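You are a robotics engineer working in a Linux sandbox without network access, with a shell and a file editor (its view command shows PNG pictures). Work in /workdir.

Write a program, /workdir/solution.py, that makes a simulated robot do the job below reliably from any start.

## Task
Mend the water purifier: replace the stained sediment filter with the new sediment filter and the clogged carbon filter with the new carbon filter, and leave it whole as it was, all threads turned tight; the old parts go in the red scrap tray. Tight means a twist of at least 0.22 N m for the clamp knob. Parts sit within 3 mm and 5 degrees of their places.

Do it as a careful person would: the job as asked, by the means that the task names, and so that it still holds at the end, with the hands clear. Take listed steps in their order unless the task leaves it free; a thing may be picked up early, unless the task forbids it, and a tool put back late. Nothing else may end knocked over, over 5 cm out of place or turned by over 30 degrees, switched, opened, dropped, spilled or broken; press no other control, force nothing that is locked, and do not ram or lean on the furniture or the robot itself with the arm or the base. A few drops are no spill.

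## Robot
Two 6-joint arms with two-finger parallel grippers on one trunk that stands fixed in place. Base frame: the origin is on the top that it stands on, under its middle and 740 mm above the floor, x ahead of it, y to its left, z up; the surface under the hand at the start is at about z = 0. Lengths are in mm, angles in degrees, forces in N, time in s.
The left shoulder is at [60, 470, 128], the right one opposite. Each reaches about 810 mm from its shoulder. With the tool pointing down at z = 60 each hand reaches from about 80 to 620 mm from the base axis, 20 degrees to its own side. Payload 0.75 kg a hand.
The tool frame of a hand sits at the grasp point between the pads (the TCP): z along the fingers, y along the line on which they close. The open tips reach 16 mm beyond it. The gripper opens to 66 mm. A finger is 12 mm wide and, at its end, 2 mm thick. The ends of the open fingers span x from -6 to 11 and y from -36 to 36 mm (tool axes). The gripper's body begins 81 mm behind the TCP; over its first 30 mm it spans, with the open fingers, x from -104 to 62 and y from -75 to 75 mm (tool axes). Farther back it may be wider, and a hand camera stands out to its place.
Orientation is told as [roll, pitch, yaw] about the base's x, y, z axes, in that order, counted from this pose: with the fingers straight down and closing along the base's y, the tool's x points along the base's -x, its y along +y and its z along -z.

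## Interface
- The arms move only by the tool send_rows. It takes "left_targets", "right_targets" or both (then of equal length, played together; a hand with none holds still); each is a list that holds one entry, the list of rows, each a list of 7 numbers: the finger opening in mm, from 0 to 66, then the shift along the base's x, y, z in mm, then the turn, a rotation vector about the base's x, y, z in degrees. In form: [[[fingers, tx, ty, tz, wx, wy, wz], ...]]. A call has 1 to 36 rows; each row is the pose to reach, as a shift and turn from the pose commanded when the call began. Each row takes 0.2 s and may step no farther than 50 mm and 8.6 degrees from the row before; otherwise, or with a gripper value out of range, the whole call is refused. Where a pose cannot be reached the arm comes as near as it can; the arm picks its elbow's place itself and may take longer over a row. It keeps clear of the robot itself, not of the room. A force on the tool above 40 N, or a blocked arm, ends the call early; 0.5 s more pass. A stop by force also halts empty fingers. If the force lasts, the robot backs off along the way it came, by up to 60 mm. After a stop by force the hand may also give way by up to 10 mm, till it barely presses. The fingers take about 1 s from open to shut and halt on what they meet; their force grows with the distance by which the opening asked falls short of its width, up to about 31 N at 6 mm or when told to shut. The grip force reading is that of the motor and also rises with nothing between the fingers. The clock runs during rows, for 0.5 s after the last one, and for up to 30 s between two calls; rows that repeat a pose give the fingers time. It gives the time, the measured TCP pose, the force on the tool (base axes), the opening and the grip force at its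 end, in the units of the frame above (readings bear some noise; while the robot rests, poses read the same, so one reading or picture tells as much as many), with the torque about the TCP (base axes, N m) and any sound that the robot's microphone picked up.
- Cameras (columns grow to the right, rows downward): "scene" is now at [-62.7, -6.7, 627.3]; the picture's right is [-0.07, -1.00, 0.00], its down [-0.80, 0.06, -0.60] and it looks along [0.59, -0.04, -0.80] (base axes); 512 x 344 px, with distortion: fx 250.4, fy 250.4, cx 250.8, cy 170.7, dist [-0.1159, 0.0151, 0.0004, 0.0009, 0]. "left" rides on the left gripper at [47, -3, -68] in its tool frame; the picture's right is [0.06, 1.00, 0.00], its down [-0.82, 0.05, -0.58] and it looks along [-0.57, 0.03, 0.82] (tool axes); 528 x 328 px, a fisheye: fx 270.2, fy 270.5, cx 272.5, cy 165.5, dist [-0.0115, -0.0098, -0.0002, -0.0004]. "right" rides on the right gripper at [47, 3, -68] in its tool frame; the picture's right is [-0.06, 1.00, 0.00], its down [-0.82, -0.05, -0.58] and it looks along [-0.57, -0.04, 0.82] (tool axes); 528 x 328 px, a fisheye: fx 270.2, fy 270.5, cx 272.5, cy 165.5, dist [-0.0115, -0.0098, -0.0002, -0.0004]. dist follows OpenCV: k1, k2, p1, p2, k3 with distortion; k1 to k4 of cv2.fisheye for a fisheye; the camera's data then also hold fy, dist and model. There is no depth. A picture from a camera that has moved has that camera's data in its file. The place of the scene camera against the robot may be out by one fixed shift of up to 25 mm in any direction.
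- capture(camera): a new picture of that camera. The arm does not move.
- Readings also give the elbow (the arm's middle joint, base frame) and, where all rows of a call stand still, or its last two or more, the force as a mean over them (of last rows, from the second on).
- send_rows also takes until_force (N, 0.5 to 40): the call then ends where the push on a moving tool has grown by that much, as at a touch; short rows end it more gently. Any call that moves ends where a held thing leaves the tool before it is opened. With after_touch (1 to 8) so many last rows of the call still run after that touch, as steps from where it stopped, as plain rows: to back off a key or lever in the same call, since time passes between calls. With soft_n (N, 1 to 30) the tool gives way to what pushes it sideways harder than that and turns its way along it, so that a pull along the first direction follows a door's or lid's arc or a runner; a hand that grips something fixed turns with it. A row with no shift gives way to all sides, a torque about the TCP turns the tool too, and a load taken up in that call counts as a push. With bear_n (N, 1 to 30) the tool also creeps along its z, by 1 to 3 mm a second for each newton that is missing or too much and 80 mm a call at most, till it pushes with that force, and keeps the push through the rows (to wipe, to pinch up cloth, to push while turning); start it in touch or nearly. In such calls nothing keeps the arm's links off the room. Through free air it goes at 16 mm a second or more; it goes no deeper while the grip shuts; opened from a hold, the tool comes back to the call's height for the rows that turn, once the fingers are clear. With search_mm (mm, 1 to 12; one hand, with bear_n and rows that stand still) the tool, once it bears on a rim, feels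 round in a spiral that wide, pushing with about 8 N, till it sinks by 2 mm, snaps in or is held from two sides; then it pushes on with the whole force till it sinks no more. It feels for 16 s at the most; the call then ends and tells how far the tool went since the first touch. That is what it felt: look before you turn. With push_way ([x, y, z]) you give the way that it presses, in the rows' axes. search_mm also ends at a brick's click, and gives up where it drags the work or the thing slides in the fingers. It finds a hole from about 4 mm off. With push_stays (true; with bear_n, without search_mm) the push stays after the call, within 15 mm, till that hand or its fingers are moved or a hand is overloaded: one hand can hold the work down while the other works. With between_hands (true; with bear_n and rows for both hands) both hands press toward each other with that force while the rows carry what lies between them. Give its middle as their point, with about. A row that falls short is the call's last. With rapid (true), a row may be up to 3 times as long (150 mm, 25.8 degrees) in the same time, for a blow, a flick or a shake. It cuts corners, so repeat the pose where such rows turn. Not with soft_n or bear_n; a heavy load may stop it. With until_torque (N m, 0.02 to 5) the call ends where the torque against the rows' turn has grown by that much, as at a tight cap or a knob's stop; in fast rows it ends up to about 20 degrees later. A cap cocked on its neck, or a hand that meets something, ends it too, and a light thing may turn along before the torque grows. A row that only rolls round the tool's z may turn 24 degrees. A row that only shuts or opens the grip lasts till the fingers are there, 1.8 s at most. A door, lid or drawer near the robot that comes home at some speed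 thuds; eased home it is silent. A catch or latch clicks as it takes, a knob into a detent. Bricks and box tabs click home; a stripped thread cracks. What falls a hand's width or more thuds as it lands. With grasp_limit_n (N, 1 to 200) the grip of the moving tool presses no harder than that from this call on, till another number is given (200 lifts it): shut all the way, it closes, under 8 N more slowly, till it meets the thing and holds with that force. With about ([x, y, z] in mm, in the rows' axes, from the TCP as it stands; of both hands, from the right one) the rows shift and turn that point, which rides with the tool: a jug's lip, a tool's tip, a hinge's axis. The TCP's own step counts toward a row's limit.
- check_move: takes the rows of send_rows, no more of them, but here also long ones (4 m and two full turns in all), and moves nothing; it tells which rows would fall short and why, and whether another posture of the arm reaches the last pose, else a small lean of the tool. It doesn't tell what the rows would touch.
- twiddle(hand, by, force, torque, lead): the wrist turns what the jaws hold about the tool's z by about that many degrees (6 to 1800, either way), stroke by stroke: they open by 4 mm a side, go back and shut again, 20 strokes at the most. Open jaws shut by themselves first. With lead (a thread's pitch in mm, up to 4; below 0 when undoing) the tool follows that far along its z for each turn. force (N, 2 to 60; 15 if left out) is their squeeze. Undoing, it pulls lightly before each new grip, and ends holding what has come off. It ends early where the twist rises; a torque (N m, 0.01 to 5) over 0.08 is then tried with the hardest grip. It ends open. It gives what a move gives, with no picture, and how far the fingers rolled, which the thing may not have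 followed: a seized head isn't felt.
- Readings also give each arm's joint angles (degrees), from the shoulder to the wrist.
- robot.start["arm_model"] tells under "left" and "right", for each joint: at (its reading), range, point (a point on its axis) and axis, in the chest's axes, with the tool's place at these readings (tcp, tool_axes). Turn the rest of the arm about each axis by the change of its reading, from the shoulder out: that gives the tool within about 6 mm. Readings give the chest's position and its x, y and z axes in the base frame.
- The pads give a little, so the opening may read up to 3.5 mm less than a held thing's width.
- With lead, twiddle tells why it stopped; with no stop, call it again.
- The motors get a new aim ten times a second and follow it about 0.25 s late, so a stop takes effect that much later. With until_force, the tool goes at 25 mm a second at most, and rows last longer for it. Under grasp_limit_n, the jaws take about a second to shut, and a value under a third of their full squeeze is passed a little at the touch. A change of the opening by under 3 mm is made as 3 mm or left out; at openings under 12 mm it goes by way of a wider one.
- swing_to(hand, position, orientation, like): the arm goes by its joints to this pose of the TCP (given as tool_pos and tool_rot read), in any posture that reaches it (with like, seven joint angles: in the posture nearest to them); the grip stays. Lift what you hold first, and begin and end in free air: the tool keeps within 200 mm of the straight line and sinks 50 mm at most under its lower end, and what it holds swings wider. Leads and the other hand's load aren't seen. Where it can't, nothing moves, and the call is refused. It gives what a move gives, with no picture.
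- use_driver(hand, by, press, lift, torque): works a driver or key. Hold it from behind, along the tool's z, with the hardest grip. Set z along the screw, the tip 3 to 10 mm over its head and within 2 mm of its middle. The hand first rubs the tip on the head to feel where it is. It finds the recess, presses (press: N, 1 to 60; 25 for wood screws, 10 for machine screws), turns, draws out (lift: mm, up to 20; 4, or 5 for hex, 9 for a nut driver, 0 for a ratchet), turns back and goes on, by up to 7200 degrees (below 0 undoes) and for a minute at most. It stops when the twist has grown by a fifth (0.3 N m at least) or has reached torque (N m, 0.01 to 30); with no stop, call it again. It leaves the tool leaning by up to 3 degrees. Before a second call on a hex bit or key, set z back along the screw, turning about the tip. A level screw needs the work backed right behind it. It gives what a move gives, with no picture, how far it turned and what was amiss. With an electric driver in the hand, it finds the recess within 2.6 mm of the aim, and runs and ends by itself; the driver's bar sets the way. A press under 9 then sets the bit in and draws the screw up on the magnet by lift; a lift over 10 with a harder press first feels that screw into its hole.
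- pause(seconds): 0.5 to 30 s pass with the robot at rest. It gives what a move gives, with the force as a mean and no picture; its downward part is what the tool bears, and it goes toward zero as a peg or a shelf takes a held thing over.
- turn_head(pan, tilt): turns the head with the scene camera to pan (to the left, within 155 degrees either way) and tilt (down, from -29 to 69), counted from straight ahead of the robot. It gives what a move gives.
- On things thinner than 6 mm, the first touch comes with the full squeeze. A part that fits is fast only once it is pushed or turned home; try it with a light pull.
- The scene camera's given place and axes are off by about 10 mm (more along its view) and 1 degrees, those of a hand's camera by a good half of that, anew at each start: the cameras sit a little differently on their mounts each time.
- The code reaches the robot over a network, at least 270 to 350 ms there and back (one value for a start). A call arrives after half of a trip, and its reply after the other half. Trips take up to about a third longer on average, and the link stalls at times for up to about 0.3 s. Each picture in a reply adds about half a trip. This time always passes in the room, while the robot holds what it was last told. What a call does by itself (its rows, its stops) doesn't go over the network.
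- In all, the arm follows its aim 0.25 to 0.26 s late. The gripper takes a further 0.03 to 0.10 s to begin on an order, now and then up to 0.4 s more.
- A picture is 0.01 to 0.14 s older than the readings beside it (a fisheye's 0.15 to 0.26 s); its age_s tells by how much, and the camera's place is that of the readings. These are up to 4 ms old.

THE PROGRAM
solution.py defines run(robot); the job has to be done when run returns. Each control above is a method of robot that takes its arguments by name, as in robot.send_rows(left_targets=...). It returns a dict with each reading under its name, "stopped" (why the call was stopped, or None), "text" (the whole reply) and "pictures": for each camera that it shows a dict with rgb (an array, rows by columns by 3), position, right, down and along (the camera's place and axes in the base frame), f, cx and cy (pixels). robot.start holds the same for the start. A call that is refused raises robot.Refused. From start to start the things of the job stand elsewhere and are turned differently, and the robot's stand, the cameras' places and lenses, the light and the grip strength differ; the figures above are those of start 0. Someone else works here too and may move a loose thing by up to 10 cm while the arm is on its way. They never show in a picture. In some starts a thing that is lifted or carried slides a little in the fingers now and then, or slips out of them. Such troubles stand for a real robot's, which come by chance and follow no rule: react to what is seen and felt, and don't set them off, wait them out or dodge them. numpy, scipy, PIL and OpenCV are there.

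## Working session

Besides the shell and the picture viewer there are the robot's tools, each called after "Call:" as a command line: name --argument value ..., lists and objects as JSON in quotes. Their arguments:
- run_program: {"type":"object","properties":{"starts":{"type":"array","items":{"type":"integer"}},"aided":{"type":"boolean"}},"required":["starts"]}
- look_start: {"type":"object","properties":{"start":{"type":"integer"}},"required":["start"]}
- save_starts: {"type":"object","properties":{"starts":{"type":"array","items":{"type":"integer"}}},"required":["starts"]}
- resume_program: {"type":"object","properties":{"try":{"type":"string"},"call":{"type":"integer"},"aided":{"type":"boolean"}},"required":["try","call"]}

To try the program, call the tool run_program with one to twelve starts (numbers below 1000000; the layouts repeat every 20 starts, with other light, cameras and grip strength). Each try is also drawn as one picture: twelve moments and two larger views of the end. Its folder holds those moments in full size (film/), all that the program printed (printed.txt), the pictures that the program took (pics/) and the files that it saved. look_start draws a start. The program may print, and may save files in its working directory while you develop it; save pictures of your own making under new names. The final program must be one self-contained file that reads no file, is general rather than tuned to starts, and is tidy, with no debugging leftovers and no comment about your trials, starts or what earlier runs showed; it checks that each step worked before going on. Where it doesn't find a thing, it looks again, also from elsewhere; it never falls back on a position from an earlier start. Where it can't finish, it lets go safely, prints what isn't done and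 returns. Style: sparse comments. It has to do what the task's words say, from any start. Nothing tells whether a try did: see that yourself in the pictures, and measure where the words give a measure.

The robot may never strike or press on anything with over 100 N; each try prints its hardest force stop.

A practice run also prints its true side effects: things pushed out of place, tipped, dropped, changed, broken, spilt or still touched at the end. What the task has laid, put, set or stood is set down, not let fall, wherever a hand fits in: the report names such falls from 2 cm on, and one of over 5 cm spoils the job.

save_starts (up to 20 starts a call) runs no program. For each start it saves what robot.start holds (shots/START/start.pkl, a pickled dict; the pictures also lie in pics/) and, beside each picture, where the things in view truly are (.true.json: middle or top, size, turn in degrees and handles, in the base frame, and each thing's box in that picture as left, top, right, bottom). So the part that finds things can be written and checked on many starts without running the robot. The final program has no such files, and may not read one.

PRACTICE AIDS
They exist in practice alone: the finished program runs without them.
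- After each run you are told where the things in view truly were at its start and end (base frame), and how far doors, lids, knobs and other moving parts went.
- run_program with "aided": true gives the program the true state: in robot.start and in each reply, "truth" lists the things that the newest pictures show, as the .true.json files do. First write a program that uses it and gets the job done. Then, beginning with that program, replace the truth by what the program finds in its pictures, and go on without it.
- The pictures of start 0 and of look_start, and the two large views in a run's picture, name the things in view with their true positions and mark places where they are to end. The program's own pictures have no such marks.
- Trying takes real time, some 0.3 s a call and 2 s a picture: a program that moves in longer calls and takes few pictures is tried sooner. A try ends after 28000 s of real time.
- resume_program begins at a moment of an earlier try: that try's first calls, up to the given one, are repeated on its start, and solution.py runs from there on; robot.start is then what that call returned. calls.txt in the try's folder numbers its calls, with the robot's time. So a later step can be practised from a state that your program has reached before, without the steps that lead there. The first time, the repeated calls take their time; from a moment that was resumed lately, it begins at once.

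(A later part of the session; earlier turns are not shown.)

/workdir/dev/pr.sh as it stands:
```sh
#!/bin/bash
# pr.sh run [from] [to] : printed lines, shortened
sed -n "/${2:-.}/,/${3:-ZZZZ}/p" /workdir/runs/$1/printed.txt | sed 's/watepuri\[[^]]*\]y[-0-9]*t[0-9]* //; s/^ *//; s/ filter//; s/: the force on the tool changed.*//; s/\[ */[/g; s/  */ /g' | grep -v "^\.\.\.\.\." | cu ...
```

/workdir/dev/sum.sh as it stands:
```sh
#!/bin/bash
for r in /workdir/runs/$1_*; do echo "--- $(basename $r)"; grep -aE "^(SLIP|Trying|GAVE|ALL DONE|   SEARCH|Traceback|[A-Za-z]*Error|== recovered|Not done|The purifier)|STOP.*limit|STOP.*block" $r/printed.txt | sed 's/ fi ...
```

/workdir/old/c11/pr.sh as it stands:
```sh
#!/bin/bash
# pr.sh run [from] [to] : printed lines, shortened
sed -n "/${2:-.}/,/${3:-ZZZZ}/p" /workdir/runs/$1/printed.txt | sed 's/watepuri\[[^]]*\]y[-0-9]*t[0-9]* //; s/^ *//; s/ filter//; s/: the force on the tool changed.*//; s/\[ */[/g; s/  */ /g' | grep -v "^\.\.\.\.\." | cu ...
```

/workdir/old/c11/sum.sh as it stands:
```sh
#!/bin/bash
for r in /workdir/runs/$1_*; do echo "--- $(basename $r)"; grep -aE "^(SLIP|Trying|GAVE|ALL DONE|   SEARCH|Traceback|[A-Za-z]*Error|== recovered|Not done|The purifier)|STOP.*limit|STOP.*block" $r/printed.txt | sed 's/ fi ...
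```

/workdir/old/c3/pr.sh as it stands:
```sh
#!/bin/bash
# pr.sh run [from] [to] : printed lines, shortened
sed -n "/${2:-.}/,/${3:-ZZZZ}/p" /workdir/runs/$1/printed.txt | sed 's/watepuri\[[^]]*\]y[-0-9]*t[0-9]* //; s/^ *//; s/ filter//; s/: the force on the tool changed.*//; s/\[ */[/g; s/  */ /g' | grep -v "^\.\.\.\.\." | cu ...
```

Call:
run_program --starts '[110,115,111,119,120,121,122,123,124,125]' --aided true

```text
start 110: the program ran to its end; ended at 1267 s after 433 calls; force stops 0; side effects: none; picture: runs/085_start110/film.png
truly, at the start (base frame, mm): water purifier middle [203.0, -21.0, 83.0], turned -168.0 degrees; new sediment filter middle [314.0, 288.0, 54.0], turned -88.0 degrees; new carbon filter middle [317.0, 216.0, 54.0], turned -88.0 degrees; membrane filter middle [200.0, -61.0, 76.0], turned -168.0 degrees; mineral filter middle [275.0, -45.0, 76.0], turned -168.0 degrees; purifier cover middle [229.0, -16.0, 164.0], turned -168.0 degrees; clogged carbon filter middle [184.0, 13.0, 76.0], turned -168.0 degrees; scrap top [373.0, -307.0, 4.0], turned -86.0 degrees; red scrap tray middle [373.0, -307.0, 15.0], turned -86.0 degrees; purple spares tray middle [315.0, 252.0, 7.0], turned -88.0 degrees; purifier leaflet middle [539.0, 31.0, 133.0], turned -96.0 degrees
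truly, at the end (base frame, mm): water purifier middle [203.0, -21.0, 83.0], turned -168.0 degrees; new sediment filter middle [259.0, 29.0, 76.0], turned -168.0 degrees; new carbon filter middle [185.0, 13.0, 76.0], turned -126.0 degrees; membrane filter middle [200.0, -61.0, 76.0], turned -168.0 degrees; mineral filter middle [274.0, -45.0, 76.0], turned -168.0 degrees; purifier cover middle [229.0, -17.0, 164.0], turned -169.0 degrees; stained sediment filter middle [400.0, -271.0, 54.0], turned 169.0 degrees; clogged carbon filter middle [351.0, -324.0, 54.0], turned 154.0 degrees; scrap top [373.0, -307.0, 4.0], turned -86.0 degrees; red scrap tray middle [373.0, -307.0, 15.0], turned -86.0 degrees; purple spares tray middle [315.0, 252.0, 7.0], turned -88.0 degrees; blue shorts middle [461.0, 478.0, 34.0], its own corners (two of the hem, then the upper outer ends) [[471.0, 524.0, 1.0], [342.0, 515.0, 1.0], [343.0, 411.0, 6.0], [491.0, 385.0, 2.0]], the middle of its top edge [385.0, 458.0, 1.0], 18% lying open
....................................................................................................................................................................................................................................................................................................................................................................................................................................................................................................................................................................................................................................................................................................................................................................................................................................................................................................................................................................................................................................................................................................................................................................................................................................................................................................................................................................................................................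...............................................................................................................................................................................................................................................................................................................................................................................................................................................................................................................................................................................................................................................................................................................................................................................................................................................................................................................................................................................................................................................................................................................................................................................

start 115: the program ran to its end; ended at 1438 s after 511 calls; force stops 1, the hardest at 41 N; side effects: none; picture: runs/085_start115/film.png
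truly, at the start (base frame, mm): water purifier middle [329.0, 0.0, 83.0], turned -116.0 degrees; new sediment filter middle [395.0, 278.0, 54.0], turned -104.0 degrees; new carbon filter middle [378.0, 208.0, 54.0], turned -104.0 degrees; membrane filter middle [359.0, -26.0, 76.0], turned -116.0 degrees; purifier cover middle [341.0, 25.0, 164.0], turned -116.0 degrees; stained sediment filter middle [324.0, 76.0, 76.0], turned -116.0 degrees; clogged carbon filter middle [291.0, 8.0, 76.0], turned -116.0 degrees; scrap top [382.0, -377.0, 4.0], turned -83.0 degrees; purple spares tray middle [386.0, 243.0, 7.0], turned -104.0 degrees; purifier leaflet middle [597.0, -116.0, 133.0], turned -85.0 degrees; red scrap tray middle [382.0, -377.0, 15.0], turned -83.0 degrees
truly, at the end (base frame, mm): water purifier middle [329.0, 0.0, 83.0], turned -116.0 degrees; new sediment filter middle [324.0, 76.0, 76.0], turned -109.0 degrees; new carbon filter middle [291.0, 8.0, 76.0], turned -124.0 degrees; membrane filter middle [359.0, -26.0, 76.0], turned -116.0 degrees; filter head middle [341.0, 25.0, 135.0], turned -117.0 degrees; purifier cover middle [341.0, 25.0, 164.0], turned -118.0 degrees; clamp knob middle [341.0, 25.0, 162.0], turned -105.0 degrees; stained sediment filter middle [410.0, -340.0, 54.0], turned -175.0 degrees; clogged carbon filter middle [360.0, -407.0, 54.0], turned -172.0 degrees; scrap top [382.0, -377.0, 4.0], turned -83.0 degrees; red scrap tray middle [382.0, -377.0, 15.0], turned -83.0 degrees; purple spares tray middle [386.0, 243.0, 7.0], turned -104.0 degrees; blue shorts middle [511.0, 478.0, 34.0], its own corners (two of the hem, then the upper outer ends) [[521.0, 524.0, 1.0], [392.0, 515.0, 1.0], [393.0, 411.0, 6.0], [541.0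, 385.0, 2.0]], the middle of its top edge [435.0, 458.0, 1.0], 18% lying open
.................................................................................................................................................................................................................................................................................................................................................................................................................................................................................................................................................................................................................................................................................................................................................................................................................................................................................................................................................................................................................................................................................................................................................................................................................................................................................................................................................................................................................................................................................................................................................................................................................................................................................................................................................................................................................................................................................................................................................................................................................................................................................................................................................................................................................................................................................................................................................................................................................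..................................................................................................................................................................................

start 111: the program ran to its end; ended at 1291 s after 431 calls; force stops 0; side effects: none; picture: runs/085_start111/film.png
truly, at the start (base frame, mm): water purifier middle [283.0, -79.0, 83.0], turned -83.0 degrees; new sediment filter middle [334.0, 329.0, 54.0], turned 177.0 degrees; new carbon filter middle [390.0, 261.0, 54.0], turned -84.0 degrees; membrane filter middle [322.0, -85.0, 76.0], turned -83.0 degrees; mineral filter middle [313.0, -9.0, 76.0], turned -83.0 degrees; purifier cover middle [280.0, -51.0, 164.0], turned -83.0 degrees; stained sediment filter middle [238.0, -18.0, 76.0], turned -83.0 degrees; clogged carbon filter middle [247.0, -94.0, 76.0], turned -83.0 degrees; scrap top [388.0, -345.0, 4.0], turned -118.0 degrees; red scrap tray middle [388.0, -345.0, 15.0], turned -118.0 degrees; blue shorts middle [511.0, 528.0, 34.0], its own corners (two of the hem, then the upper outer ends) [[521.0, 574.0, 1.0], [392.0, 565.0, 1.0], [393.0, 460.0, 6.0], [541.0, 435.0, 2.0]], the middle of its top edge [435.0, 508.0, 1.0], 18% lying open; purple spares tray middle [386.0, 296.0, 7.0], turned -84.0 degrees; purifier leaflet middle [607.0, -37.0, 133.0], turned -90.0 degrees
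truly, at the end (base frame, mm): water purifier middle [283.0, -79.0, 83.0], turned -83.0 degrees; new sediment filter middle [238.0, -18.0, 76.0], turned 169.0 degrees; new carbon filter middle [247.0, -93.0, 76.0], turned -101.0 degrees; purifier cover middle [280.0, -53.0, 164.0], turned -84.0 degrees; stained sediment filter middle [424.0, -337.0, 54.0], turned 148.0 degrees; clogged carbon filter middle [354.0, -356.0, 54.0], turned -163.0 degrees; scrap top [388.0, -345.0, 4.0], turned -118.0 degrees; red scrap tray middle [388.0, -345.0, 15.0], turned -118.0 degrees; purple spares tray middle [382.0, 297.0, 7.0], turned -83.0 degrees; blue shorts middle [511.0, 528.0, 34.0], its own corners (two of the hem, then the upper outer ends) [[521.0, 574.0, 1.0], [392.0, 565.0, 1.0], [393.0, 460.0, 6.0], [541.0, 435.0, 2.0]], the middle of its top edge [435.0, 508.0, 1.0], 18% lying open
.........................................................................................................................................................................................................................................................................................................................................................................................................................................................................................................................................................................................................................................................................................................................................................................................................................................................................................................................................................................................................................................................................................................................................................................................................................................................................................................................................................................................................................................................................................................................................................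..........................................................................................................................................................................................................................................................................................................................................................................................................................................................................................................................................................................................................................................................................................................................................................................................................................................................................................................................................................................................................................................

start 119: the program ran to its end; ended at 1148 s after 393 calls; force stops 0; side effects: none; picture: runs/085_start119/film.png
truly, at the start (base frame, mm): water purifier middle [333.0, -79.0, 83.0], turned -86.0 degrees; new sediment filter middle [309.0, 331.0, 54.0], turned -143.0 degrees; new carbon filter middle [340.0, 262.0, 54.0], turned -86.0 degrees; purifier cover middle [331.0, -51.0, 164.0], turned -86.0 degrees; stained sediment filter middle [290.0, -16.0, 76.0], turned -86.0 degrees; clogged carbon filter middle [296.0, -92.0, 76.0], turned -86.0 degrees; scrap top [340.0, -333.0, 4.0], turned -55.0 degrees; red scrap tray middle [340.0, -333.0, 15.0], turned -55.0 degrees; purifier leaflet middle [561.0, 42.0, 133.0], turned -94.0 degrees; purple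 spares tray middle [338.0, 298.0, 7.0], turned -86.0 degrees
truly, at the end (base frame, mm): water purifier middle [333.0, -78.0, 83.0], turned -86.0 degrees; new sediment filter middle [290.0, -15.0, 76.0], turned -157.0 degrees; new carbon filter middle [296.0, -91.0, 76.0], turned -96.0 degrees; filter head middle [331.0, -50.0, 135.0], turned -85.0 degrees; purifier cover middle [331.0, -51.0, 164.0], turned -85.0 degrees; stained sediment filter middle [375.0, -339.0, 54.0], turned 154.0 degrees; clogged carbon filter middle [298.0, -326.0, 54.0], turned -146.0 degrees; scrap top [340.0, -333.0, 4.0], turned -55.0 degrees; red scrap tray middle [340.0, -333.0, 15.0], turned -55.0 degrees; purple spares tray middle [338.0, 297.0, 7.0], turned -86.0 degrees; blue shorts middle [461.0, 528.0, 34.0], its own corners (two of the hem, then the upper outer ends) [[471.0, 574.0, 1.0], [342.0, 565.0, 1.0], [343.0, 460.0, 6.0], [491.0, 435.0, 2.0]], the middle of its top edge [385.0, 508.0, 1.0], 18% lying open
.............................................................................................................................................................................................................................................................................................................................................................................................................................................................................................................................................................................................................................................................................................................................................................................................................................................................................................................................................................................................................................................................................................................................................................................................................................................................................................................................................................................................................................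......................................................................................................................................................................................................................................................................................................................................................................................................................................................................................................................................................................................................................................................................................................................................................................................................................................................................................................................................................................................................................................................................................................................................................................

start 120: the program ran to its end; ended at 1242 s after 430 calls; force stops 0; side effects: none; picture: runs/085_start120/film.png
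truly, at the start (base frame, mm): water purifier middle [245.0, -114.0, 83.0], turned -132.0 degrees; new sediment filter middle [299.0, 289.0, 54.0], turned -87.0 degrees; new carbon filter middle [302.0, 217.0, 54.0], turned -87.0 degrees; mineral filter middle [318.0, -91.0, 76.0], turned -132.0 degrees; purifier cover middle [264.0, -94.0, 164.0], turned -132.0 degrees; stained sediment filter middle [261.0, -40.0, 76.0], turned -132.0 degrees; clogged carbon filter middle [210.0, -96.0, 76.0], turned -132.0 degrees; scrap top [302.0, -334.0, 4.0], turned -90.0 degrees; red scrap tray middle [302.0, -334.0, 15.0], turned -90.0 degrees; blue shorts middle [461.0, 478.0, 34.0], its own corners (two of the hem, then the upper outer ends) [[471.0, 524.0, 1.0], [342.0, 515.0, 1.0], [343.0, 410.0, 6.0], [491.0, 385.0, 2.0]], the middle of its top edge [385.0, 458.0, 1.0], 18% lying open; purifier leaflet middle [549.0, -86.0, 133.0], turned -90.0 degrees; purple spares tray middle [300.0, 253.0, 7.0], turned -87.0 degrees
truly, at the end (base frame, mm): water purifier middle [246.0, -114.0, 83.0], turned -132.0 degrees; new sediment filter middle [261.0, -40.0, 76.0], turned -128.0 degrees; new carbon filter middle [210.0, -96.0, 76.0], turned -109.0 degrees; membrane filter middle [267.0, -147.0, 76.0], turned -132.0 degrees; mineral filter middle [318.0, -91.0, 76.0], turned -132.0 degrees; filter head middle [264.0, -94.0, 135.0], turned -132.0 degrees; purifier cover middle [263.0, -94.0, 164.0], turned -133.0 degrees; stained sediment filter middle [337.0, -310.0, 54.0], turned 163.0 degrees; clogged carbon filter middle [284.0, -365.0, 54.0], turned 163.0 degrees; scrap top [302.0, -334.0, 4.0], turned -90.0 degrees; red scrap tray middle [302.0, -334.0, 15.0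], turned -90.0 degrees; purple spares tray middle [300.0, 253.0, 7.0], turned -87.0 degrees; blue shorts middle [461.0, 478.0, 34.0], its own corners (two of the hem, then the upper outer ends) [[471.0, 524.0, 1.0], [342.0, 515.0, 1.0], [343.0, 410.0, 6.0], [491.0, 385.0, 2.0]], the middle of its top edge [385.0, 458.0, 1.0], 18% lying open
........................................................................................................................................................................................................................................................................................................................................................................................................................................................................................................................................................................................................................................................................................................................................................................................................................................................................................................................................................................................................................................................................................................................................................................................................................................................................................................................................................................................................................................................................................................................................................................................................................................................................................................................................................................................................................................................................................................................................................................................................................................................................................................................................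...........................................................................................................................................................................................................................................................................................................................................................................................................................................................

start 121: the program ran to its end; ended at 1157 s after 396 calls; force stops 0; side effects: none; picture: runs/085_start121/film.png
truly, at the start (base frame, mm): water purifier middle [259.0, -27.0, 83.0], turned -49.0 degrees; new sediment filter middle [346.0, 339.0, 54.0], turned -90.0 degrees; new carbon filter middle [346.0, 267.0, 54.0], turned -90.0 degrees; mineral filter middle [245.0, 48.0, 76.0], turned -49.0 degrees; purifier cover middle [241.0, -6.0, 164.0], turned -49.0 degrees; stained sediment filter middle [188.0, -2.0, 76.0], turned -49.0 degrees; clogged carbon filter middle [238.0, -59.0, 76.0], turned -49.0 degrees; scrap top [324.0, -295.0, 4.0], turned -111.0 degrees; purifier leaflet middle [545.0, -5.0, 133.0], turned -89.0 degrees; red scrap tray middle [324.0, -295.0, 15.0], turned -111.0 degrees; purple spares tray middle [346.0, 303.0, 7.0], turned -90.0 degrees
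truly, at the end (base frame, mm): water purifier middle [259.0, -27.0, 83.0], turned -49.0 degrees; new sediment filter middle [188.0, -3.0, 76.0], turned -53.0 degrees; new carbon filter middle [237.0, -60.0, 76.0], turned -114.0 degrees; membrane filter middle [295.0, -10.0, 76.0], turned -49.0 degrees; mineral filter middle [245.0, 48.0, 76.0], turned -49.0 degrees; purifier cover middle [241.0, -7.0, 164.0], turned -49.0 degrees; stained sediment filter middle [371.0, -270.0, 54.0], turned -7.0 degrees; clogged carbon filter middle [300.0, -291.0, 54.0], turned -53.0 degrees; red scrap tray middle [324.0, -295.0, 15.0], turned -111.0 degrees; purple spares tray middle [346.0, 303.0, 7.0], turned -90.0 degrees; blue shorts middle [461.0, 528.0, 34.0], its own corners (two of the hem, then the upper outer ends) [[471.0, 574.0, 1.0], [342.0, 565.0, 1.0], [343.0, 460.0, 6.0], [491.0, 435.0, 2.0]], the middle of its top edge [385.0, 508.0, 1.0], 18% lying open
................................................................................................................................................................................................................................................................................................................................................................................................................................................................................................................................................................................................................................................................................................................................................................................................................................................................................................................................................................................................................................................................................................................................................................................................................................................................................................................................................................................................................................................................................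...................................................................................................................................................................................................................................................................................................................................................................................................................................................................................................................................................................................................................................................................................................................................................................................................................................................................................................................................................................................................................................................................................................................

start 122: the program ran to its end; ended at 1328 s after 480 calls; force stops 0; side effects: none; picture: runs/085_start122/film.png
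truly, at the start (base frame, mm): water purifier middle [251.0, -89.0, 83.0], turned -39.0 degrees; new sediment filter middle [286.0, 212.0, 54.0], turned 13.0 degrees; new carbon filter middle [350.0, 154.0, 54.0], turned -57.0 degrees; membrane filter middle [283.0, -66.0, 76.0], turned -39.0 degrees; mineral filter middle [224.0, -18.0, 76.0], turned -39.0 degrees; purifier cover middle [229.0, -72.0, 164.0], turned -39.0 degrees; stained sediment filter middle [176.0, -77.0, 76.0], turned -39.0 degrees; clogged carbon filter middle [235.0, -125.0, 76.0], turned -39.0 degrees; scrap top [284.0, -423.0, 4.0], turned -52.0 degrees; blue shorts middle [461.0, 428.0, 34.0], its own corners (two of the hem, then the upper outer ends) [[471.0, 474.0, 1.0], [342.0, 465.0, 1.0], [343.0, 360.0, 6.0], [491.0, 335.0, 2.0]], the middle of its top edge [385.0, 408.0, 1.0], 18% lying open; red scrap tray middle [284.0, -423.0, 15.0], turned -52.0 degrees; purifier leaflet middle [562.0, -103.0, 133.0], turned -88.0 degrees; purple spares tray middle [330.0, 185.0, 7.0], turned -57.0 degrees
truly, at the end (base frame, mm): water purifier middle [251.0, -89.0, 83.0], turned -39.0 degrees; new sediment filter middle [176.0, -77.0, 76.0], turned -94.0 degrees; new carbon filter middle [235.0, -125.0, 76.0], turned -119.0 degrees; membrane filter middle [283.0, -66.0, 76.0], turned -40.0 degrees; mineral filter middle [224.0, -18.0, 76.0], turned -39.0 degrees; filter head middle [230.0, -72.0, 135.0], turned -40.0 degrees; purifier cover middle [228.0, -73.0, 164.0], turned -40.0 degrees; stained sediment filter middle [323.0, -437.0, 54.0], turned -35.0 degrees; clogged carbon filter middle [244.0, -424.0, 54.0], turned -81.0 degrees; scrap top [284.0, -423.0, 4.0], turned -52.0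 degrees; red scrap tray middle [284.0, -423.0, 15.0], turned -52.0 degrees; blue shorts middle [461.0, 428.0, 34.0], its own corners (two of the hem, then the upper outer ends) [[471.0, 474.0, 1.0], [342.0, 465.0, 1.0], [343.0, 360.0, 6.0], [491.0, 335.0, 2.0]], the middle of its top edge [385.0, 408.0, 1.0], 18% lying open; purple spares tray middle [328.0, 187.0, 7.0], turned -58.0 degrees
....................................................................................................................................................................................................................................................................................................................................................................................................................................................................................................................................................................................................................................................................................................................................................................................................................................................................................................................................................................................................................................................................................................................................................................................................................................................................................................................................................................................................................................................................................................................................................................................................................................................................................................................................................................................................................................................................................................................................................................................................................................................................................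...............................................................................................................................................................................................................................................................................................................................................................................................................................................................................................................

start 123: the program ran to its end; ended at 1328 s after 465 calls; force stops 0; side effects: none; picture: runs/085_start123/film.png
truly, at the start (base frame, mm): water purifier middle [336.0, 4.0, 83.0], turned -137.0 degrees; new sediment filter middle [381.0, 331.0, 54.0], turned -111.0 degrees; new carbon filter middle [374.0, 255.0, 54.0], turned -89.0 degrees; membrane filter middle [354.0, -31.0, 76.0], turned -137.0 degrees; purifier cover middle [356.0, 23.0, 164.0], turned -137.0 degrees; stained sediment filter middle [358.0, 76.0, 76.0], turned -137.0 degrees; clogged carbon filter middle [302.0, 24.0, 76.0], turned -137.0 degrees; scrap top [364.0, -238.0, 4.0], turned -112.0 degrees; purple spares tray middle [373.0, 291.0, 7.0], turned -89.0 degrees; red scrap tray middle [364.0, -238.0, 15.0], turned -112.0 degrees; purifier leaflet middle [600.0, 92.0, 133.0], turned -94.0 degrees
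truly, at the end (base frame, mm): water purifier middle [336.0, 4.0, 83.0], turned -137.0 degrees; new sediment filter middle [358.0, 76.0, 76.0], turned -160.0 degrees; new carbon filter middle [303.0, 25.0, 76.0], turned -124.0 degrees; membrane filter middle [354.0, -31.0, 76.0], turned -137.0 degrees; filter head middle [356.0, 22.0, 135.0], turned -138.0 degrees; purifier cover middle [356.0, 22.0, 164.0], turned -138.0 degrees; clamp knob middle [356.0, 23.0, 162.0], turned 141.0 degrees; stained sediment filter middle [404.0, -228.0, 54.0], turned -156.0 degrees; clogged carbon filter middle [329.0, -254.0, 54.0], turned 174.0 degrees; scrap top [364.0, -238.0, 4.0], turned -112.0 degrees; purple spares tray middle [373.0, 291.0, 7.0], turned -89.0 degrees; red scrap tray middle [364.0, -238.0, 15.0], turned -112.0 degrees; blue shorts middle [511.0, 528.0, 34.0], its own corners (two of the hem, then the upper outer ends) [[521.0, 574.0, 1.0], [392.0, 565.0, 1.0], [393.0, 460.0, 6.0], [541.0, 435.0, 2.0]], the middle of its top edge [435.0, 508.0, 1.0], 18% lying open
.........................................................................................................................................................................................................................................................................................................................................................................................................................................................................................................................................................................................................................................................................................................................................................................................................................................................................................................................................................................................................................................................................................................................................................................................................................................................................................................................................................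..........................................................................................................................................................................................................................................................................................................................................................................................................................................................................................................................................................................................................................................................................................................................................................................................................................................................................................................................................................................................................................................................................................................................................................................................................................................

start 124: the program ran to its end; ended at 1338 s after 463 calls; force stops 0; side effects: none; picture: runs/085_start124/film.png
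truly, at the start (base frame, mm): water purifier middle [289.0, 56.0, 83.0], turned -82.0 degrees; new sediment filter middle [285.0, 332.0, 54.0], turned -94.0 degrees; new carbon filter middle [281.0, 261.0, 54.0], turned -94.0 degrees; membrane filter middle [329.0, 52.0, 76.0], turned -82.0 degrees; purifier cover middle [285.0, 84.0, 164.0], turned -82.0 degrees; stained sediment filter middle [242.0, 116.0, 76.0], turned -82.0 degrees; clogged carbon filter middle [253.0, 41.0, 76.0], turned -82.0 degrees; scrap top [226.0, -267.0, 4.0], turned -82.0 degrees; purifier leaflet middle [504.0, -56.0, 133.0], turned -89.0 degrees; purple spares tray middle [283.0, 296.0, 7.0], turned -94.0 degrees; red scrap tray middle [226.0, -267.0, 15.0], turned -82.0 degrees; blue shorts middle [411.0, 528.0, 34.0], its own corners (two of the hem, then the upper outer ends) [[421.0, 574.0, 1.0], [292.0, 565.0, 1.0], [293.0, 460.0, 6.0], [441.0, 435.0, 2.0]], the middle of its top edge [335.0, 508.0, 1.0], 18% lying open
truly, at the end (base frame, mm): water purifier middle [289.0, 56.0, 83.0], turned -82.0 degrees; new sediment filter middle [243.0, 116.0, 76.0], turned -69.0 degrees; new carbon filter middle [253.0, 41.0, 76.0], turned -128.0 degrees; purifier cover middle [285.0, 83.0, 164.0], turned -83.0 degrees; stained sediment filter middle [260.0, -235.0, 54.0], turned -158.0 degrees; clogged carbon filter middle [208.0, -297.0, 54.0], turned -128.0 degrees; scrap top [226.0, -266.0, 4.0], turned -82.0 degrees; purple spares tray middle [283.0, 296.0, 7.0], turned -94.0 degrees; red scrap tray middle [226.0, -266.0, 15.0], turned -82.0 degrees; blue shorts middle [411.0, 528.0, 34.0], its own corners (two of the hem, then the upper outer ends) [[421.0, 574.0, 1.0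], [292.0, 565.0, 1.0], [293.0, 460.0, 6.0], [441.0, 435.0, 2.0]], the middle of its top edge [335.0, 508.0, 1.0], 18% lying open
..............................................................................................................................................................................................................................................................................................................................................................................................................................................................................................................................................................................................................................................................................................................................................................................................................................................................................................................................................................................................................................................................................................................................................................................................................................................................................................................................................................................................................................................................................................................................................................................................................................................................................................................................................................................................................................................................................................................................................................................................................................................................................................................................................................................................................................................................................................................................................................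.....................................................................................................................................................................................................................................

start 125: the program ran to its end; ended at 1246 s after 440 calls; force stops 0; side effects: none; picture: runs/085_start125/film.png
truly, at the start (base frame, mm): water purifier middle [365.0, 1.0, 83.0], turned -130.0 degrees; new sediment filter middle [360.0, 324.0, 54.0], turned -86.0 degrees; new carbon filter middle [365.0, 252.0, 54.0], turned -86.0 degrees; membrane filter middle [388.0, -32.0, 76.0], turned -130.0 degrees; purifier cover middle [383.0, 22.0, 164.0], turned -130.0 degrees; stained sediment filter middle [378.0, 75.0, 76.0], turned -130.0 degrees; clogged carbon filter middle [329.0, 17.0, 76.0], turned -130.0 degrees; scrap top [407.0, -240.0, 4.0], turned -77.0 degrees; red scrap tray middle [407.0, -240.0, 15.0], turned -77.0 degrees; purple spares tray middle [363.0, 288.0, 7.0], turned -86.0 degrees; purifier leaflet middle [616.0, 23.0, 133.0], turned -88.0 degrees
truly, at the end (base frame, mm): water purifier middle [365.0, 1.0, 83.0], turned -130.0 degrees; new sediment filter middle [378.0, 75.0, 76.0], turned -129.0 degrees; new carbon filter middle [330.0, 17.0, 76.0], turned -143.0 degrees; membrane filter middle [388.0, -32.0, 76.0], turned -129.0 degrees; filter head middle [382.0, 22.0, 135.0], turned -130.0 degrees; purifier cover middle [384.0, 22.0, 164.0], turned -130.0 degrees; clamp knob middle [383.0, 22.0, 162.0], turned 59.0 degrees; stained sediment filter middle [432.0, -211.0, 54.0], turned -156.0 degrees; clogged carbon filter middle [394.0, -273.0, 54.0], turned -152.0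 degrees; scrap top [407.0, -240.0, 4.0], turned -77.0 degrees; purple spares tray middle [363.0, 288.0, 7.0], turned -86.0 degrees; red scrap tray middle [407.0, -240.0, 15.0], turned -77.0 degrees; blue shorts middle [511.0, 528.0, 34.0], its own corners (two of the hem, then the upper outer ends) [[521.0, 574.0, 1.0], [392.0, 565.0, 1.0], [393.0, 460.0, 6.0], [541.0, 435.0, 2.0]], the middle of its top edge [435.0, 508.0, 1.0], 18% lying open
..............................................................................................................................................................................................................................................................................................................................................................................................................................................................................................................................................................................................................................................................................................................................................................................................................................................................................................................................................................................................................................................................................................................................................................................................................................................................................................................................................................................................................................................................................................................................................................................................................................................................................................................................................................................................................................................................................................................................................................................................................................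.....................................................................................................................................................................................................................................................................................................................................................................................................................................................................................................................................................................
```

```bash
cd /workdir; cat /tmp/surv.txt; dev/sum.sh 085; cat dev/dbg.py
```

```text
--- 085_start110
SLIP 228 new carbon at [253.6 143.1 41.3] t=656 stopped in row 6 (left hand): the held thing left the tool; w 0.0
 SEARCH #236 298s new carbon [299.3 191.9 50.2] lean 179 newcarb[302, 203, 54]y-95t0
== recovered 265, t=788
ALL DONE
--- 085_start111
ALL DONE
--- 085_start115
Trying to put the clamp knob back: the clamp knob is not where it was seen.
== recovered 321, t=898
 STOP 355 stopped in row 17 (left hand): the arm was blocked; the commanded pose is now the measured one
Trying to put the clamp knob back: the left hand met something.
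 STOP 357 stopped in row 16 (left hand): the force on the tool passed its limit at 41 N (the readings are from after the
Trying to put the clamp knob back: the left hand met something.
== recovered 372, t=1043
ALL DONE
--- 085_start119
ALL DONE
--- 085_start120
ALL DONE
--- 085_start121
ALL DONE
--- 085_start122
Trying to put the cover back: the cover is not where it was seen.
== recovered 412, t=1143
ALL DONE
--- 085_start123
ALL DONE
--- 085_start124
SLIP 116 head at [21. 226.2 21. ] t=318 stopped in row 6 (left hand): the held thing left the tool; w 0.0
 SEARCH #124 133s head [20.8 225.4 16.8] lean 0 filthead[24, 225, 17]y-104t0
== recovered 150, t=424
ALL DONE
--- 085_start125
ALL DONE
# ---- practice scaffolding
import pickle,base64,sys,io,time
np.set_printoptions(precision=1,suppress=True,linewidth=200)
FITS=[]
class Spy:
    def __init__(s,r,n0=0):
        s.r=r; s.start=r.start; s.Refused=r.Refused; s.log=[]; s.n0=n0; s.truth={t['name']:t for t in r.start.get('truth',[])}; s.last=dict(r.start)
    def __getattr__(s,n):
        if n.startswith('__'): raise AttributeError(n)
        f=getattr(s.r,n)
        def g(**k):
            drop=n=='send_rows' and dropping(k)
            o=f(**k); s.last.update(o)
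            if drop:
                s.log.append((n,k,o)); k={drop:[[[0.]*7]*3]}; o=f(**k); s.last.update(o)
            if n=='capture': s.truth={t['name']:t for t in o.get('truth',[])}
            s.log.append((n,k,o))
            if o.get('stopped'): print('      STOP',s.n,o['stopped'][:110])
            for w in ('thud','click','crack'):
                if w in o.get('text',''): print('      SOUND',s.n,[l for l in o['text'].split('\n') if w in l])
            return o
        return g
    @property
    def n(s): return s.n0+len(s.log)
    def tr(s,*names):
        return ' '.join(f"{n.split()[0][:4]}{n.split()[1][:4]}{[int(v) for v in t['centre']]}y{t.get('yaw') or 0:.0f}t{t.get('tilt')}" for n,t in s.truth.items() if any(k in n for k in names) and 'centre' in t)
PLAN={}; SPY=None; DROPS={}; JOB=[]
def dropping(k):
    key=next(x for x in k if 'targets' in x); h=JOB[0].hands[key.split('_')[0]]
    if not h.held or not DROPS.get(h.held.name) or len(k)>1: return
    rows=np.array(k[key][0]); run=np.cumsum(norm(np.diff(rows[:,1:4],axis=0,prepend=0),axis=1)); D=DROPS[h.held.name]
    if run[-1]<D[0]: D[0]-=run[-1]; return
    i=int(np.argmax(run>=D.pop(0))); rows=np.vstack([rows,[rows[-1]]*3])[:min(i+3,36)]; rows[i:,0]=66; k[key]=[rows.tolist()]; print('   DROP',h.held.name); return key
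def show(h,tag=''):
    T=h.pose
    print('   ',tag,'#%d t%.0f'%(SPY.n,h.readings['time_s']),h.name,T[:3,3],'z',T[:3,2]*57.3,'q6',h.read('joint angles')[6],'F',h.read('contact_force'),'Tz %.2f'%h.read('torque')[2],'w',h.width)
_locate=locate
LAST=[0,0]
def locate(picture,model,camera,guess,*a):
    t=time.time(); o=_locate(picture,model,camera,guess,*a); LAST[:]=o[1],o[2],time.time()-t
    FITS.append((SPY.n,picture.rgb.astype('u1'),np.packbits(picture.clear),{k:getattr(picture,k) for k in('focal','centre','dist','fisheye','pose','size')},[(type(x).__name__,vars(x)) for x in model.shapes],model.spots,model.period,camera,guess,a,tuple(o)))
    return o
_look=Hand.look
def look(h,thing,*a,**k):
    G=thing.pose; ok=_look(h,thing,*a,**k); W=thing.pose
    key={'purifier':['cover','head','knob'] if len(thing.parts)>2 else ['head','knob','water']}.get(thing.name,[thing.name])
    print(f"      look #{SPY.n} {h.name[0]} {thing.name} {'ok' if ok else 'FAIL'} q{LAST[0]:.2f} c{LAST[1]:.2f} {LAST[2]:.1f}s",*((apply(W,thing.own.middle),'l%.0f'%lean_of(W),'d',difference(G,W)) if thing.astray else (W[:2,3],'y%.1f'%yaw_of(W),'d',W[:2,3]-G[:2,3],'skew',rotvec(h.skew)[:2],'rise %.1f'%h.rise)),SPY.tr(*key))
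    return ok
Hand.look=look
_inspect=Hand.inspect
def inspect(h,*a,**k):
    ok=_inspect(h,*a,**k); W=h.pose@h.grasp
    print(f"      inspect #{SPY.n} {h.held.name} {'ok' if ok else 'FAIL'}",h.grasp[:3,3],'axis',h.grasp[:2,2]*57.3,'at',W[:3,3],'y%.1f'%yaw_of(W),SPY.tr(h.held.name))
    return ok
Hand.inspect=inspect
_spot=Table.spot
def spot(j,p,thing,*a,**k):
    o=_spot(j,p,thing,*a,**k); print(f"      spot #{SPY.n} {thing.name} {'FAIL' if o is None else 'ok'} q{LAST[0]:.2f} c{LAST[1]:.2f} {LAST[2]:.1f}s",thing.pose[:3,3],'y%.0f'%yaw_of(thing.pose),SPY.tr(thing.name)); return o
Table.spot=spot
_send=Hand.send
def send(h,*a,**k):
    th=h.held
    try: return _send(h,*a,**k)
    except Trouble:
        print('SLIP',SPY.n,th.name,'at',th.pose[:3,3],'t=%.0f'%SPY.last['time_s'],(SPY.log[-1][2]['stopped'] or '')[:60],'w',h.width); raise
Hand.send=send
_search=Table.search
def search(j,th):
    t=time.time()
    try: _search(j,th)
    finally: print('   SEARCH #%d %.0fs'%(SPY.n,time.time()-t),th.name,apply(th.pose,th.own.middle),'lean %.0f'%lean_of(th.pose),SPY.tr(th.name))
Table.search=search
_add=Search.add
def add(s,p,cam,place,r,lift):
    t=time.time(); _add(s,p,cam,place,r,lift); th=s.thing
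    pickle.dump((p.data,p.pose,np.packbits(p.clear),cam,place,r,lift,s.lost,th.name),open('hunt_%d_%d.pkl'%(SPY.n,len(s.views)),'wb'))
    cv2.imwrite('hunt_%d.png'%SPY.n,np.where(p.clear[...,None],p.rgb,p.rgb*.4)[...,::-1].astype('u1'))
    print('      hunt #%d %.0fs'%(SPY.n,time.time()-t),'at',place.round(),' | '.join('%.2f/%.2f/%.1f %s l%.0f'%(c,b,d,apply(T,th.own.middle).round(),lean_of(T)) for T,c,b,d in s.leads[:3]),SPY.tr(th.name))
Search.add=add
def _traced(name):
    f=getattr(Job,name)
    def g(j,h,*a,**k):
        o=f(j,h,*a,**k); show(h,name+(' %.1f'%o if isinstance(o,float) else '')); return o
    setattr(Job,name,g)
for _n in ('close_in','seize','bear','lift','carry'): _traced(_n)
_guide=Job.guide
def guide(j,h,v,*a):
    G=inv(j.purifier.pose)@h.pose@h.grasp; _guide(j,h,v,*a); T=inv(j.purifier.pose)@h.pose@h.grasp; q=0; s=j.seats[h.held]; t={n.split()[-1]:v for n,v in SPY.truth.items()}; tr=''
    if 'purifier' in t and h.held.name.split()[-1] in t:
        P=t['purifier']; L=t[h.held.name.split()[-1]]; c=np.array(P['centre'])-rot(Z*P['yaw'])@[28,0,0]
        tr=((rot(-Z*P['yaw'])@(np.array(L['centre'])-c))[:2],L['centre'][2]-s[2,3]-(39 if h.held is j.cover else 16.5),'y%.0f t%d'%(wrap(L['yaw']-P['yaw']),L['tilt']))
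    print('      guide #%d q%.2f'%(SPY.n,q),'guess',(G-s)[:3,3],'seen',(T-s)[:3,3],'y%.1f'%wrap(yaw_of(T)-yaw_of(s)),'lean',T[:2,2]*57.3,'true',*tr)
Job.guide=guide
_drift=drift
def drift(a,b,m,T):
    d,c=_drift(a,b,m,T); print('      CHECK #%d'%SPY.n,'head' if m is HEAD else 'cover','%.2f'%c,d,SPY.tr('head' if m is HEAD else 'cover'))
    pickle.dump((a.data,a.pose,b.data,b.pose,m is HEAD,T),open('check_%d.pkl'%SPY.n,'wb')); return d,c
import traceback,builtins
def print(*a,**k):
    builtins.print(*a,**k)
    if a and isinstance(a[0],str) and a[0].startswith('Trying') and not isinstance(sys.exc_info()[1],Trouble): builtins.print('Error',traceback.format_exc()[-900:])
_choose=Table.choose
def choose(j,h,thing,goal):
    t=time.time(); c,g,H=_choose(j,h,thing,goal); T=j.pose_of(thing)@H
    print('      choose',h.name,thing.name,'cost %.0f spin %.0f lean %.0f %.1fs'%(c,spin_of(h.name,T),180-lean_of(T),time.time()-t)); return c,g,H
Table.choose=choose
_pinit=Picture.__init__
def pinit(p,d): _pinit(p,d); p.data=d
Picture.__init__=pinit
def unpic(d,T,c):
    p=Picture(d); p.pose=T; p.clear=np.unpackbits(c)[:p.clear.size].reshape(p.clear.shape)>0; return p
class _P(pickle.Pickler):
    def persistent_id(s,o):
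        if isinstance(o,Spy): return 'robot'
        if o is SPY.readings: return 'readings'
        if isinstance(o,type) and o.__name__ in ('Job','Hand','Thing','Grip','Model','Box','Cylinder','Picture'): return 'class '+o.__name__
        if isinstance(o,Picture): return ('pic',o.data,o.pose,np.packbits(o.clear))
        if isinstance(o,Model):
            for k,v in globals().items():
                if v is o: return 'class '+k
class _U(pickle.Unpickler):
    def persistent_load(s,i): return unpic(*i[1:]) if isinstance(i,tuple) else SPY if i=='robot' else SPY.readings if i=='readings' else globals()[i[6:]]
def checkpoint(job,name):
    with open(f'ck_{name}_{SPY.n}.pkl','wb') as f: _P(f).dump(job)
    print(f'== {name} done at call {SPY.n}, t={SPY.last["time_s"]:.0f}')
def begin(robot):
    global SPY
    if 'STATES' in globals(): globals()['CALL0'],globals()['STATE']=STATES[min(STATES,key=lambda t:abs(t-robot.start['time_s']))]
    SPY=Spy(robot,globals().get('CALL0',0))
    if 'STATE' in globals():
        SPY.readings=dict(robot.start); JOB.append(_U(io.BytesIO(base64.b64decode(STATE))).load()); return JOB[0]
    job=Job(SPY); JOB.append(job); SPY.readings=job.hands['left'].readings; return job
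def finish():
    pickle.dump([(n,k,{a:b for a,b in o.items() if a!='pictures' or KEEP or k.get('camera')=='scene'}) for n,k,o in SPY.log],open('log.pkl','wb')); pickle.dump(FITS,open('fits.pkl','wb'))
KEEP=False
_recover=Job.recover
def recover(j):
    checkpoint(j,'trouble'); _recover(j); checkpoint(j,'recovered')
Job.recover=recover
def full(job,first=0,last=99):
    try:
        for i,s in enumerate(job.steps()):
            if i<first or i>last: continue
            DROPS.clear()
            if i in PLAN: DROPS[PLAN[i][0]]=[PLAN[i][1]]; print('PLAN',i,PLAN[i])
            if not job.attempt(*s): print('GAVE UP',s[0]); break
            checkpoint(job,'s%d'%i)
        else: print('ALL DONE')
        job.leave()
    finally: finish(); print('.'*2500)
def renew(job):
    class R:
        start={}
    H=Hand; globals()['Hand']=lambda *a:None; new=Job(R); globals()['Hand']=H
    for a,b in zip([job.cover,job.head,job.knob,*job.old.values(),*job.new.values()],[new.cover,new.head,new.knob,*new.old.values(),*new.new.values()]):
        for h in job.hands.values():
            if h.grip is a.top: h.grip=b.top
            elif h.grip and h.grip is vars(a).get('under',vars(a).get('fallen')): h.grip=b.fallen
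        for k in 'own contact depth leans top fallen'.split(): setattr(a,k,getattr(b,k))
    for th in (job.purifier,job.scrap,job.spares): th.own.squat=False
    for th in (job.purifier,job.scrap,job.spares,*job.seats): th.missed=getattr(th,'missed',[])
```

```bash
cd /workdir; pgrep -af surv.py; ps -eo pid,etime,time,rss,cmd --sort=-time | head -5; W=190 dev/pr.sh 085_start115 | grep -v '^$' | awk '/s9 done/,/s10 done/'
```

```text
  PID     ELAPSED     TIME   RSS CMD
    1    16:13:54 00:05:43 15404 /process_api --firecracker-init --addr 0.0.0.0:2024 --max-ws-buffer-size 32768 --block-local-connections --log-vsock-port 5002 --control-vsock-port 5001 --listen-vsock-port 2024 --tcp-readiness-only --auth-required
== s9 done at call 309, t=866
choose left clamp knob cost 8 spin 6 lean 4 3.9s
look #313 l clamp knob ok q0.80 c0.85 4.1s [149.1 -62.8] y119.9 d [0.4 -2.4] skew [1.7 0.5] rise -9.1 clamknob[148, -59, 11]y179t0
choose left clamp knob cost 8 spin 6 lean 4 3.6s
look #315 l clamp knob FAIL q0.19 c0.00 2.9s [149.1 -62.8] y119.9 d [0. 0.] skew [1.7 0.5] rise -9.1 clamknob[245, -71, 11]y177t0
Trying to put the clamp knob back: the clamp knob is not where it was seen.
== trouble done at call 315, t=882
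look #321 l purifier ok q0.83 c1.00 8.1s [343. 33.5] y-112.7 d [2. 6.] skew [2.4 2.6] rise -1.7 filthead[341, 25, 136]y-117t0 clamknob[245, -71, 11]y177t0
== recovered done at call 321, t=898
choose left clamp knob cost 8 spin 5 lean 0 2.0s
look #326 l clamp knob FAIL q0.27 c0.89 1.8s [149.1 -62.8] y119.9 d [0. 0.] skew [1.7 0.5] rise -9.1 clamknob[245, -71, 11]y177t0
spot #329 clamp knob ok q0.90 c1.00 3.2s [249. -68. 0.] y120 clamknob[245, -71, 11]y177t0
look #332 l clamp knob ok q0.89 c0.94 3.0s [251.6 -75. ] y119.9 d [2.6 -7. ] skew [1.8 0.6] rise -6.8 clamknob[245, -71, 11]y177t0
choose left clamp knob cost 36 spin -82 lean 36 4.0s
look #334 l clamp knob ok q0.88 c0.97 2.8s [245. -75.] y120.0 d [-6.7 -0. ] skew [1.6 0.8] rise -0.4 clamknob[245, -71, 11]y177t0
look #337 l clamp knob ok q0.87 c0.98 0.8s [244.2 -73.3] y120.0 d [-0.8 1.8] skew [1.3 0.8] rise 1.2 clamknob[245, -71, 11]y177t0
look #340 l clamp knob ok q0.87 c0.93 1.9s [244.4 -71.2] y120.0 d [0.2 2. ] skew [1.4 1.2] rise 0.5 clamknob[245, -71, 11]y177t0
look #341 l clamp knob ok q0.87 c0.95 2.5s [244. -70.5] y120.0 d [-0.4 0.8] skew [1.3 1.4] rise 0.8 clamknob[245, -71, 11]y177t0
look #345 l clamp knob ok q0.91 c1.00 1.3s [243.7 -69.5] y120.0 d [-0.2 1. ] skew [1.3 1.7] rise 0.5 clamknob[245, -71, 11]y177t0
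close_in #345 t966 left [233.9 -72.8 20.2] z [32.5 9. -46.3] q6 -75.3 F [0.3 3.3 1. ] Tz 0.02 w 54.0
seize #346 t969 left [234. -74.2 19.8] z [32.6 8.7 -46.3] q6 -75.1 F [0.3 0.9 0.1] Tz -0.05 w 32.4
lift #347 t971 left [234. -71.2 30.9] z [32.6 10. -46.1] q6 -76.8 F [-0.6 1.5 -3.2] Tz -0.03 w 32.4
inspect #348 clamp knob ok [-2.6 0.1 22. ] axis [32.8 0.1] at [244.5 -67.9 11.6] y120.2 clamknob[246, -69, 22]y169t4
carry #350 t984 left [357.4 37.2 227.7] z [-26.4 -16.6 -48. ] q6 101.7 F [-1.8 0.9 0.8] Tz 0.00 w 32.4
look #351 l purifier ok q0.99 c1.00 6.1s [345.2 21.8] y-112.4 d [2.3 -11.7] skew [2.1 -0. ] rise -3.5 filthead[341, 25, 136]y-117t0 clamknob[350, 28, 217]y8t2
inspect #354 clamp knob ok [-3.1 0.2 21.5] axis [34. -0.2] at [355.4 26.5 203.4] y-38.7 clamknob[350, 29, 215]y8t2
look #354 l purifier ok q0.99 c1.00 1.1s [346.4 20.4] y-112.4 d [1.2 -1.4] skew [2.1 -0.3] rise -3.5 filthead[341, 25, 136]y-117t0 clamknob[350, 29, 215]y8t2
STOP 355 stopped in row 17 (left hand): the arm was blocked; the commanded pose is now the measured one
Trying to put the clamp knob back: the left hand met something.
== trouble done at call 355, t=1000
lift #356 t1001 left [363.4 26. 203.9] z [-27.7 -17.2 -47.1] q6 99.7 F [-0.1 0. -4.7] Tz -0.01 w 32.4
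STOP 357 stopped in row 16 (left hand): the force on the tool passed its limit at 41 N (the readings are from after the
Trying to put the clamp knob back: the left hand met something.
== trouble done at call 357, t=1006
lift #358 t1008 left [363.2 45.7 170.8] z [-14.8 1.2 -55.3] q6 31.4 F [0.5 -0.4 -0.8] Tz -0.05 w 32.4
carry #359 t1015 left [18.7 223.2 61.1] z [7.7 32.2 -46.8] q6 -4.8 F [1.4 5.8 -0.6] Tz -0.01 w 32.4
inspect #360 clamp knob ok [3. -0. 15.9] axis [14.2 0.9] at [21.4 234.5 49.9] y179.7 clamknob[26, 235, 68]y-134t23
bear 9.0 #362 t1020 left [17.2 220.1 23.7] z [4.3 13. -55.6] q6 -4.8 F [1.1 -1.3 2.3] Tz 0.08 w 32.4
bear 3.1 #363 t1022 left [17.6 220. 17.8] z [4.3 12.9 -55.7] q6 -4.8 F [-0.1 -0.6 2.8] Tz 0.05 w 32.4
bear -3.6 #364 t1024 left [17.4 219.9 11.1] z [4.3 13. -55.6] q6 -4.8 F [0.9 -1. 2.6] Tz 0.05 w 32.4
bear -3.7 #365 t1027 left [17.4 220. 11. ] z [4.3 13. -55.6] q6 -4.8 F [0.2 -1.7 6.1] Tz 0.04 w 32.4
look #368 l clamp knob ok q0.92 c1.00 1.8s [17.7 226.3] y179.5 d [-1.7 -0.1] skew [1.9 -0.2] rise 1.8 clamknob[22, 233, 11]y-133t0
look #372 l purifier ok q0.83 c1.00 5.7s [342.4 33.2] y-112.8 d [-4. 12.9] skew [2.2 2.6] rise -2.0 filthead[341, 25, 136]y-117t0 clamknob[22, 233, 11]y-133t0
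== recovered done at call 372, t=1043
choose left clamp knob cost 8 spin -6 lean 0 3.6s
look #377 l clamp knob ok q0.87 c0.87 2.0s [21.8 223.6] y179.5 d [4.1 -2.7] skew [2.2 0.2] rise -2.3 clamknob[22, 233, 11]y-133t0
choose left clamp knob cost 8 spin -7 lean 0 1.2s
look #379 l clamp knob ok q0.73 c0.86 0.9s [21.2 225.9] y179.5 d [-0.6 2.3] skew [2.4 0. ] rise -1.9 clamknob[22, 233, 11]y-133t0
look #381 l clamp knob ok q0.77 c0.99 0.6s [20.9 230.6] y179.5 d [-0.3 4.8] skew [2.1 1. ] rise -0.5 clamknob[22, 233, 11]y-133t0
close_in #381 t1068 left [18.9 227.4 22.7] z [-0.4 1.2 -57.3] q6 -9.1 F [-1. -2.2 -1. ] Tz 0.03 w 54.0
seize #382 t1071 left [19.8 228. 22.6] z [-0.2 1.4 -57.3] q6 -9.0 F [-0.4 -2.5 2. ] Tz -0.03 w 32.4
lift #383 t1073 left [20. 232.4 40.8] z [-0.1 2.4 -57.2] q6 -9.0 F [-1.3 0.1 -3.6] Tz -0.01 w 32.4
inspect #384 clamp knob ok [3.9 -0.1 21.3] axis [-0.4 -0.3] at [20.9 237.1 19.6] y179.2 clamknob[22, 237, 29]y-134t1
carry #385 t1079 left [341.4 22.2 210.8] z [0.5 -0.6 -57.3] q6 5.4 F [-7.3 11.1 -4.8] Tz -0.03 w 32.4
look #386 l purifier ok q0.79 c1.00 6.4s [336.7 31.7] y-112.7 d [-5.7 -1.6] skew [1.6 3. ] rise -3.0 filthead[341, 25, 136]y-117t0 clamknob[340, 18, 198]y-79t4
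inspect #389 clamp knob ok [3. 0.4 22.2] axis [1. -2.1] at [339. 33.3 165.9] y-127.2 clamknob[343, 26, 177]y-79t3
look #389 l purifier ok q0.87 c1.00 1.1s [337.8 31.9] y-112.2 d [1.1 0.2] skew [1.8 3. ] rise -2.3 filthead[341, 25, 136]y-117t0 clamknob[343, 26, 177]y-79t3
inspect #392 clamp knob ok [1.8 0.5 23.1] axis [2.7 -2.5] at [338.2 30.7 177.2] y-127.0 clamknob[341, 24, 188]y-79t2
look #392 l purifier ok q0.87 c1.00 2.1s [338.2 31.3] y-112.3 d [0.4 -0.6] skew [1.8 2.7] rise -2.4 filthead[341, 25, 136]y-117t0 clamknob[341, 24, 188]y-79t2
bear -1.0 #393 t1101 left [341. 29.2 181.6] z [-2.1 -0.6 -57.3] q6 5.0 F [6.7 -11.2 7. ] Tz 0.10 w 32.1
== s10 done at call 394, t=1103
```

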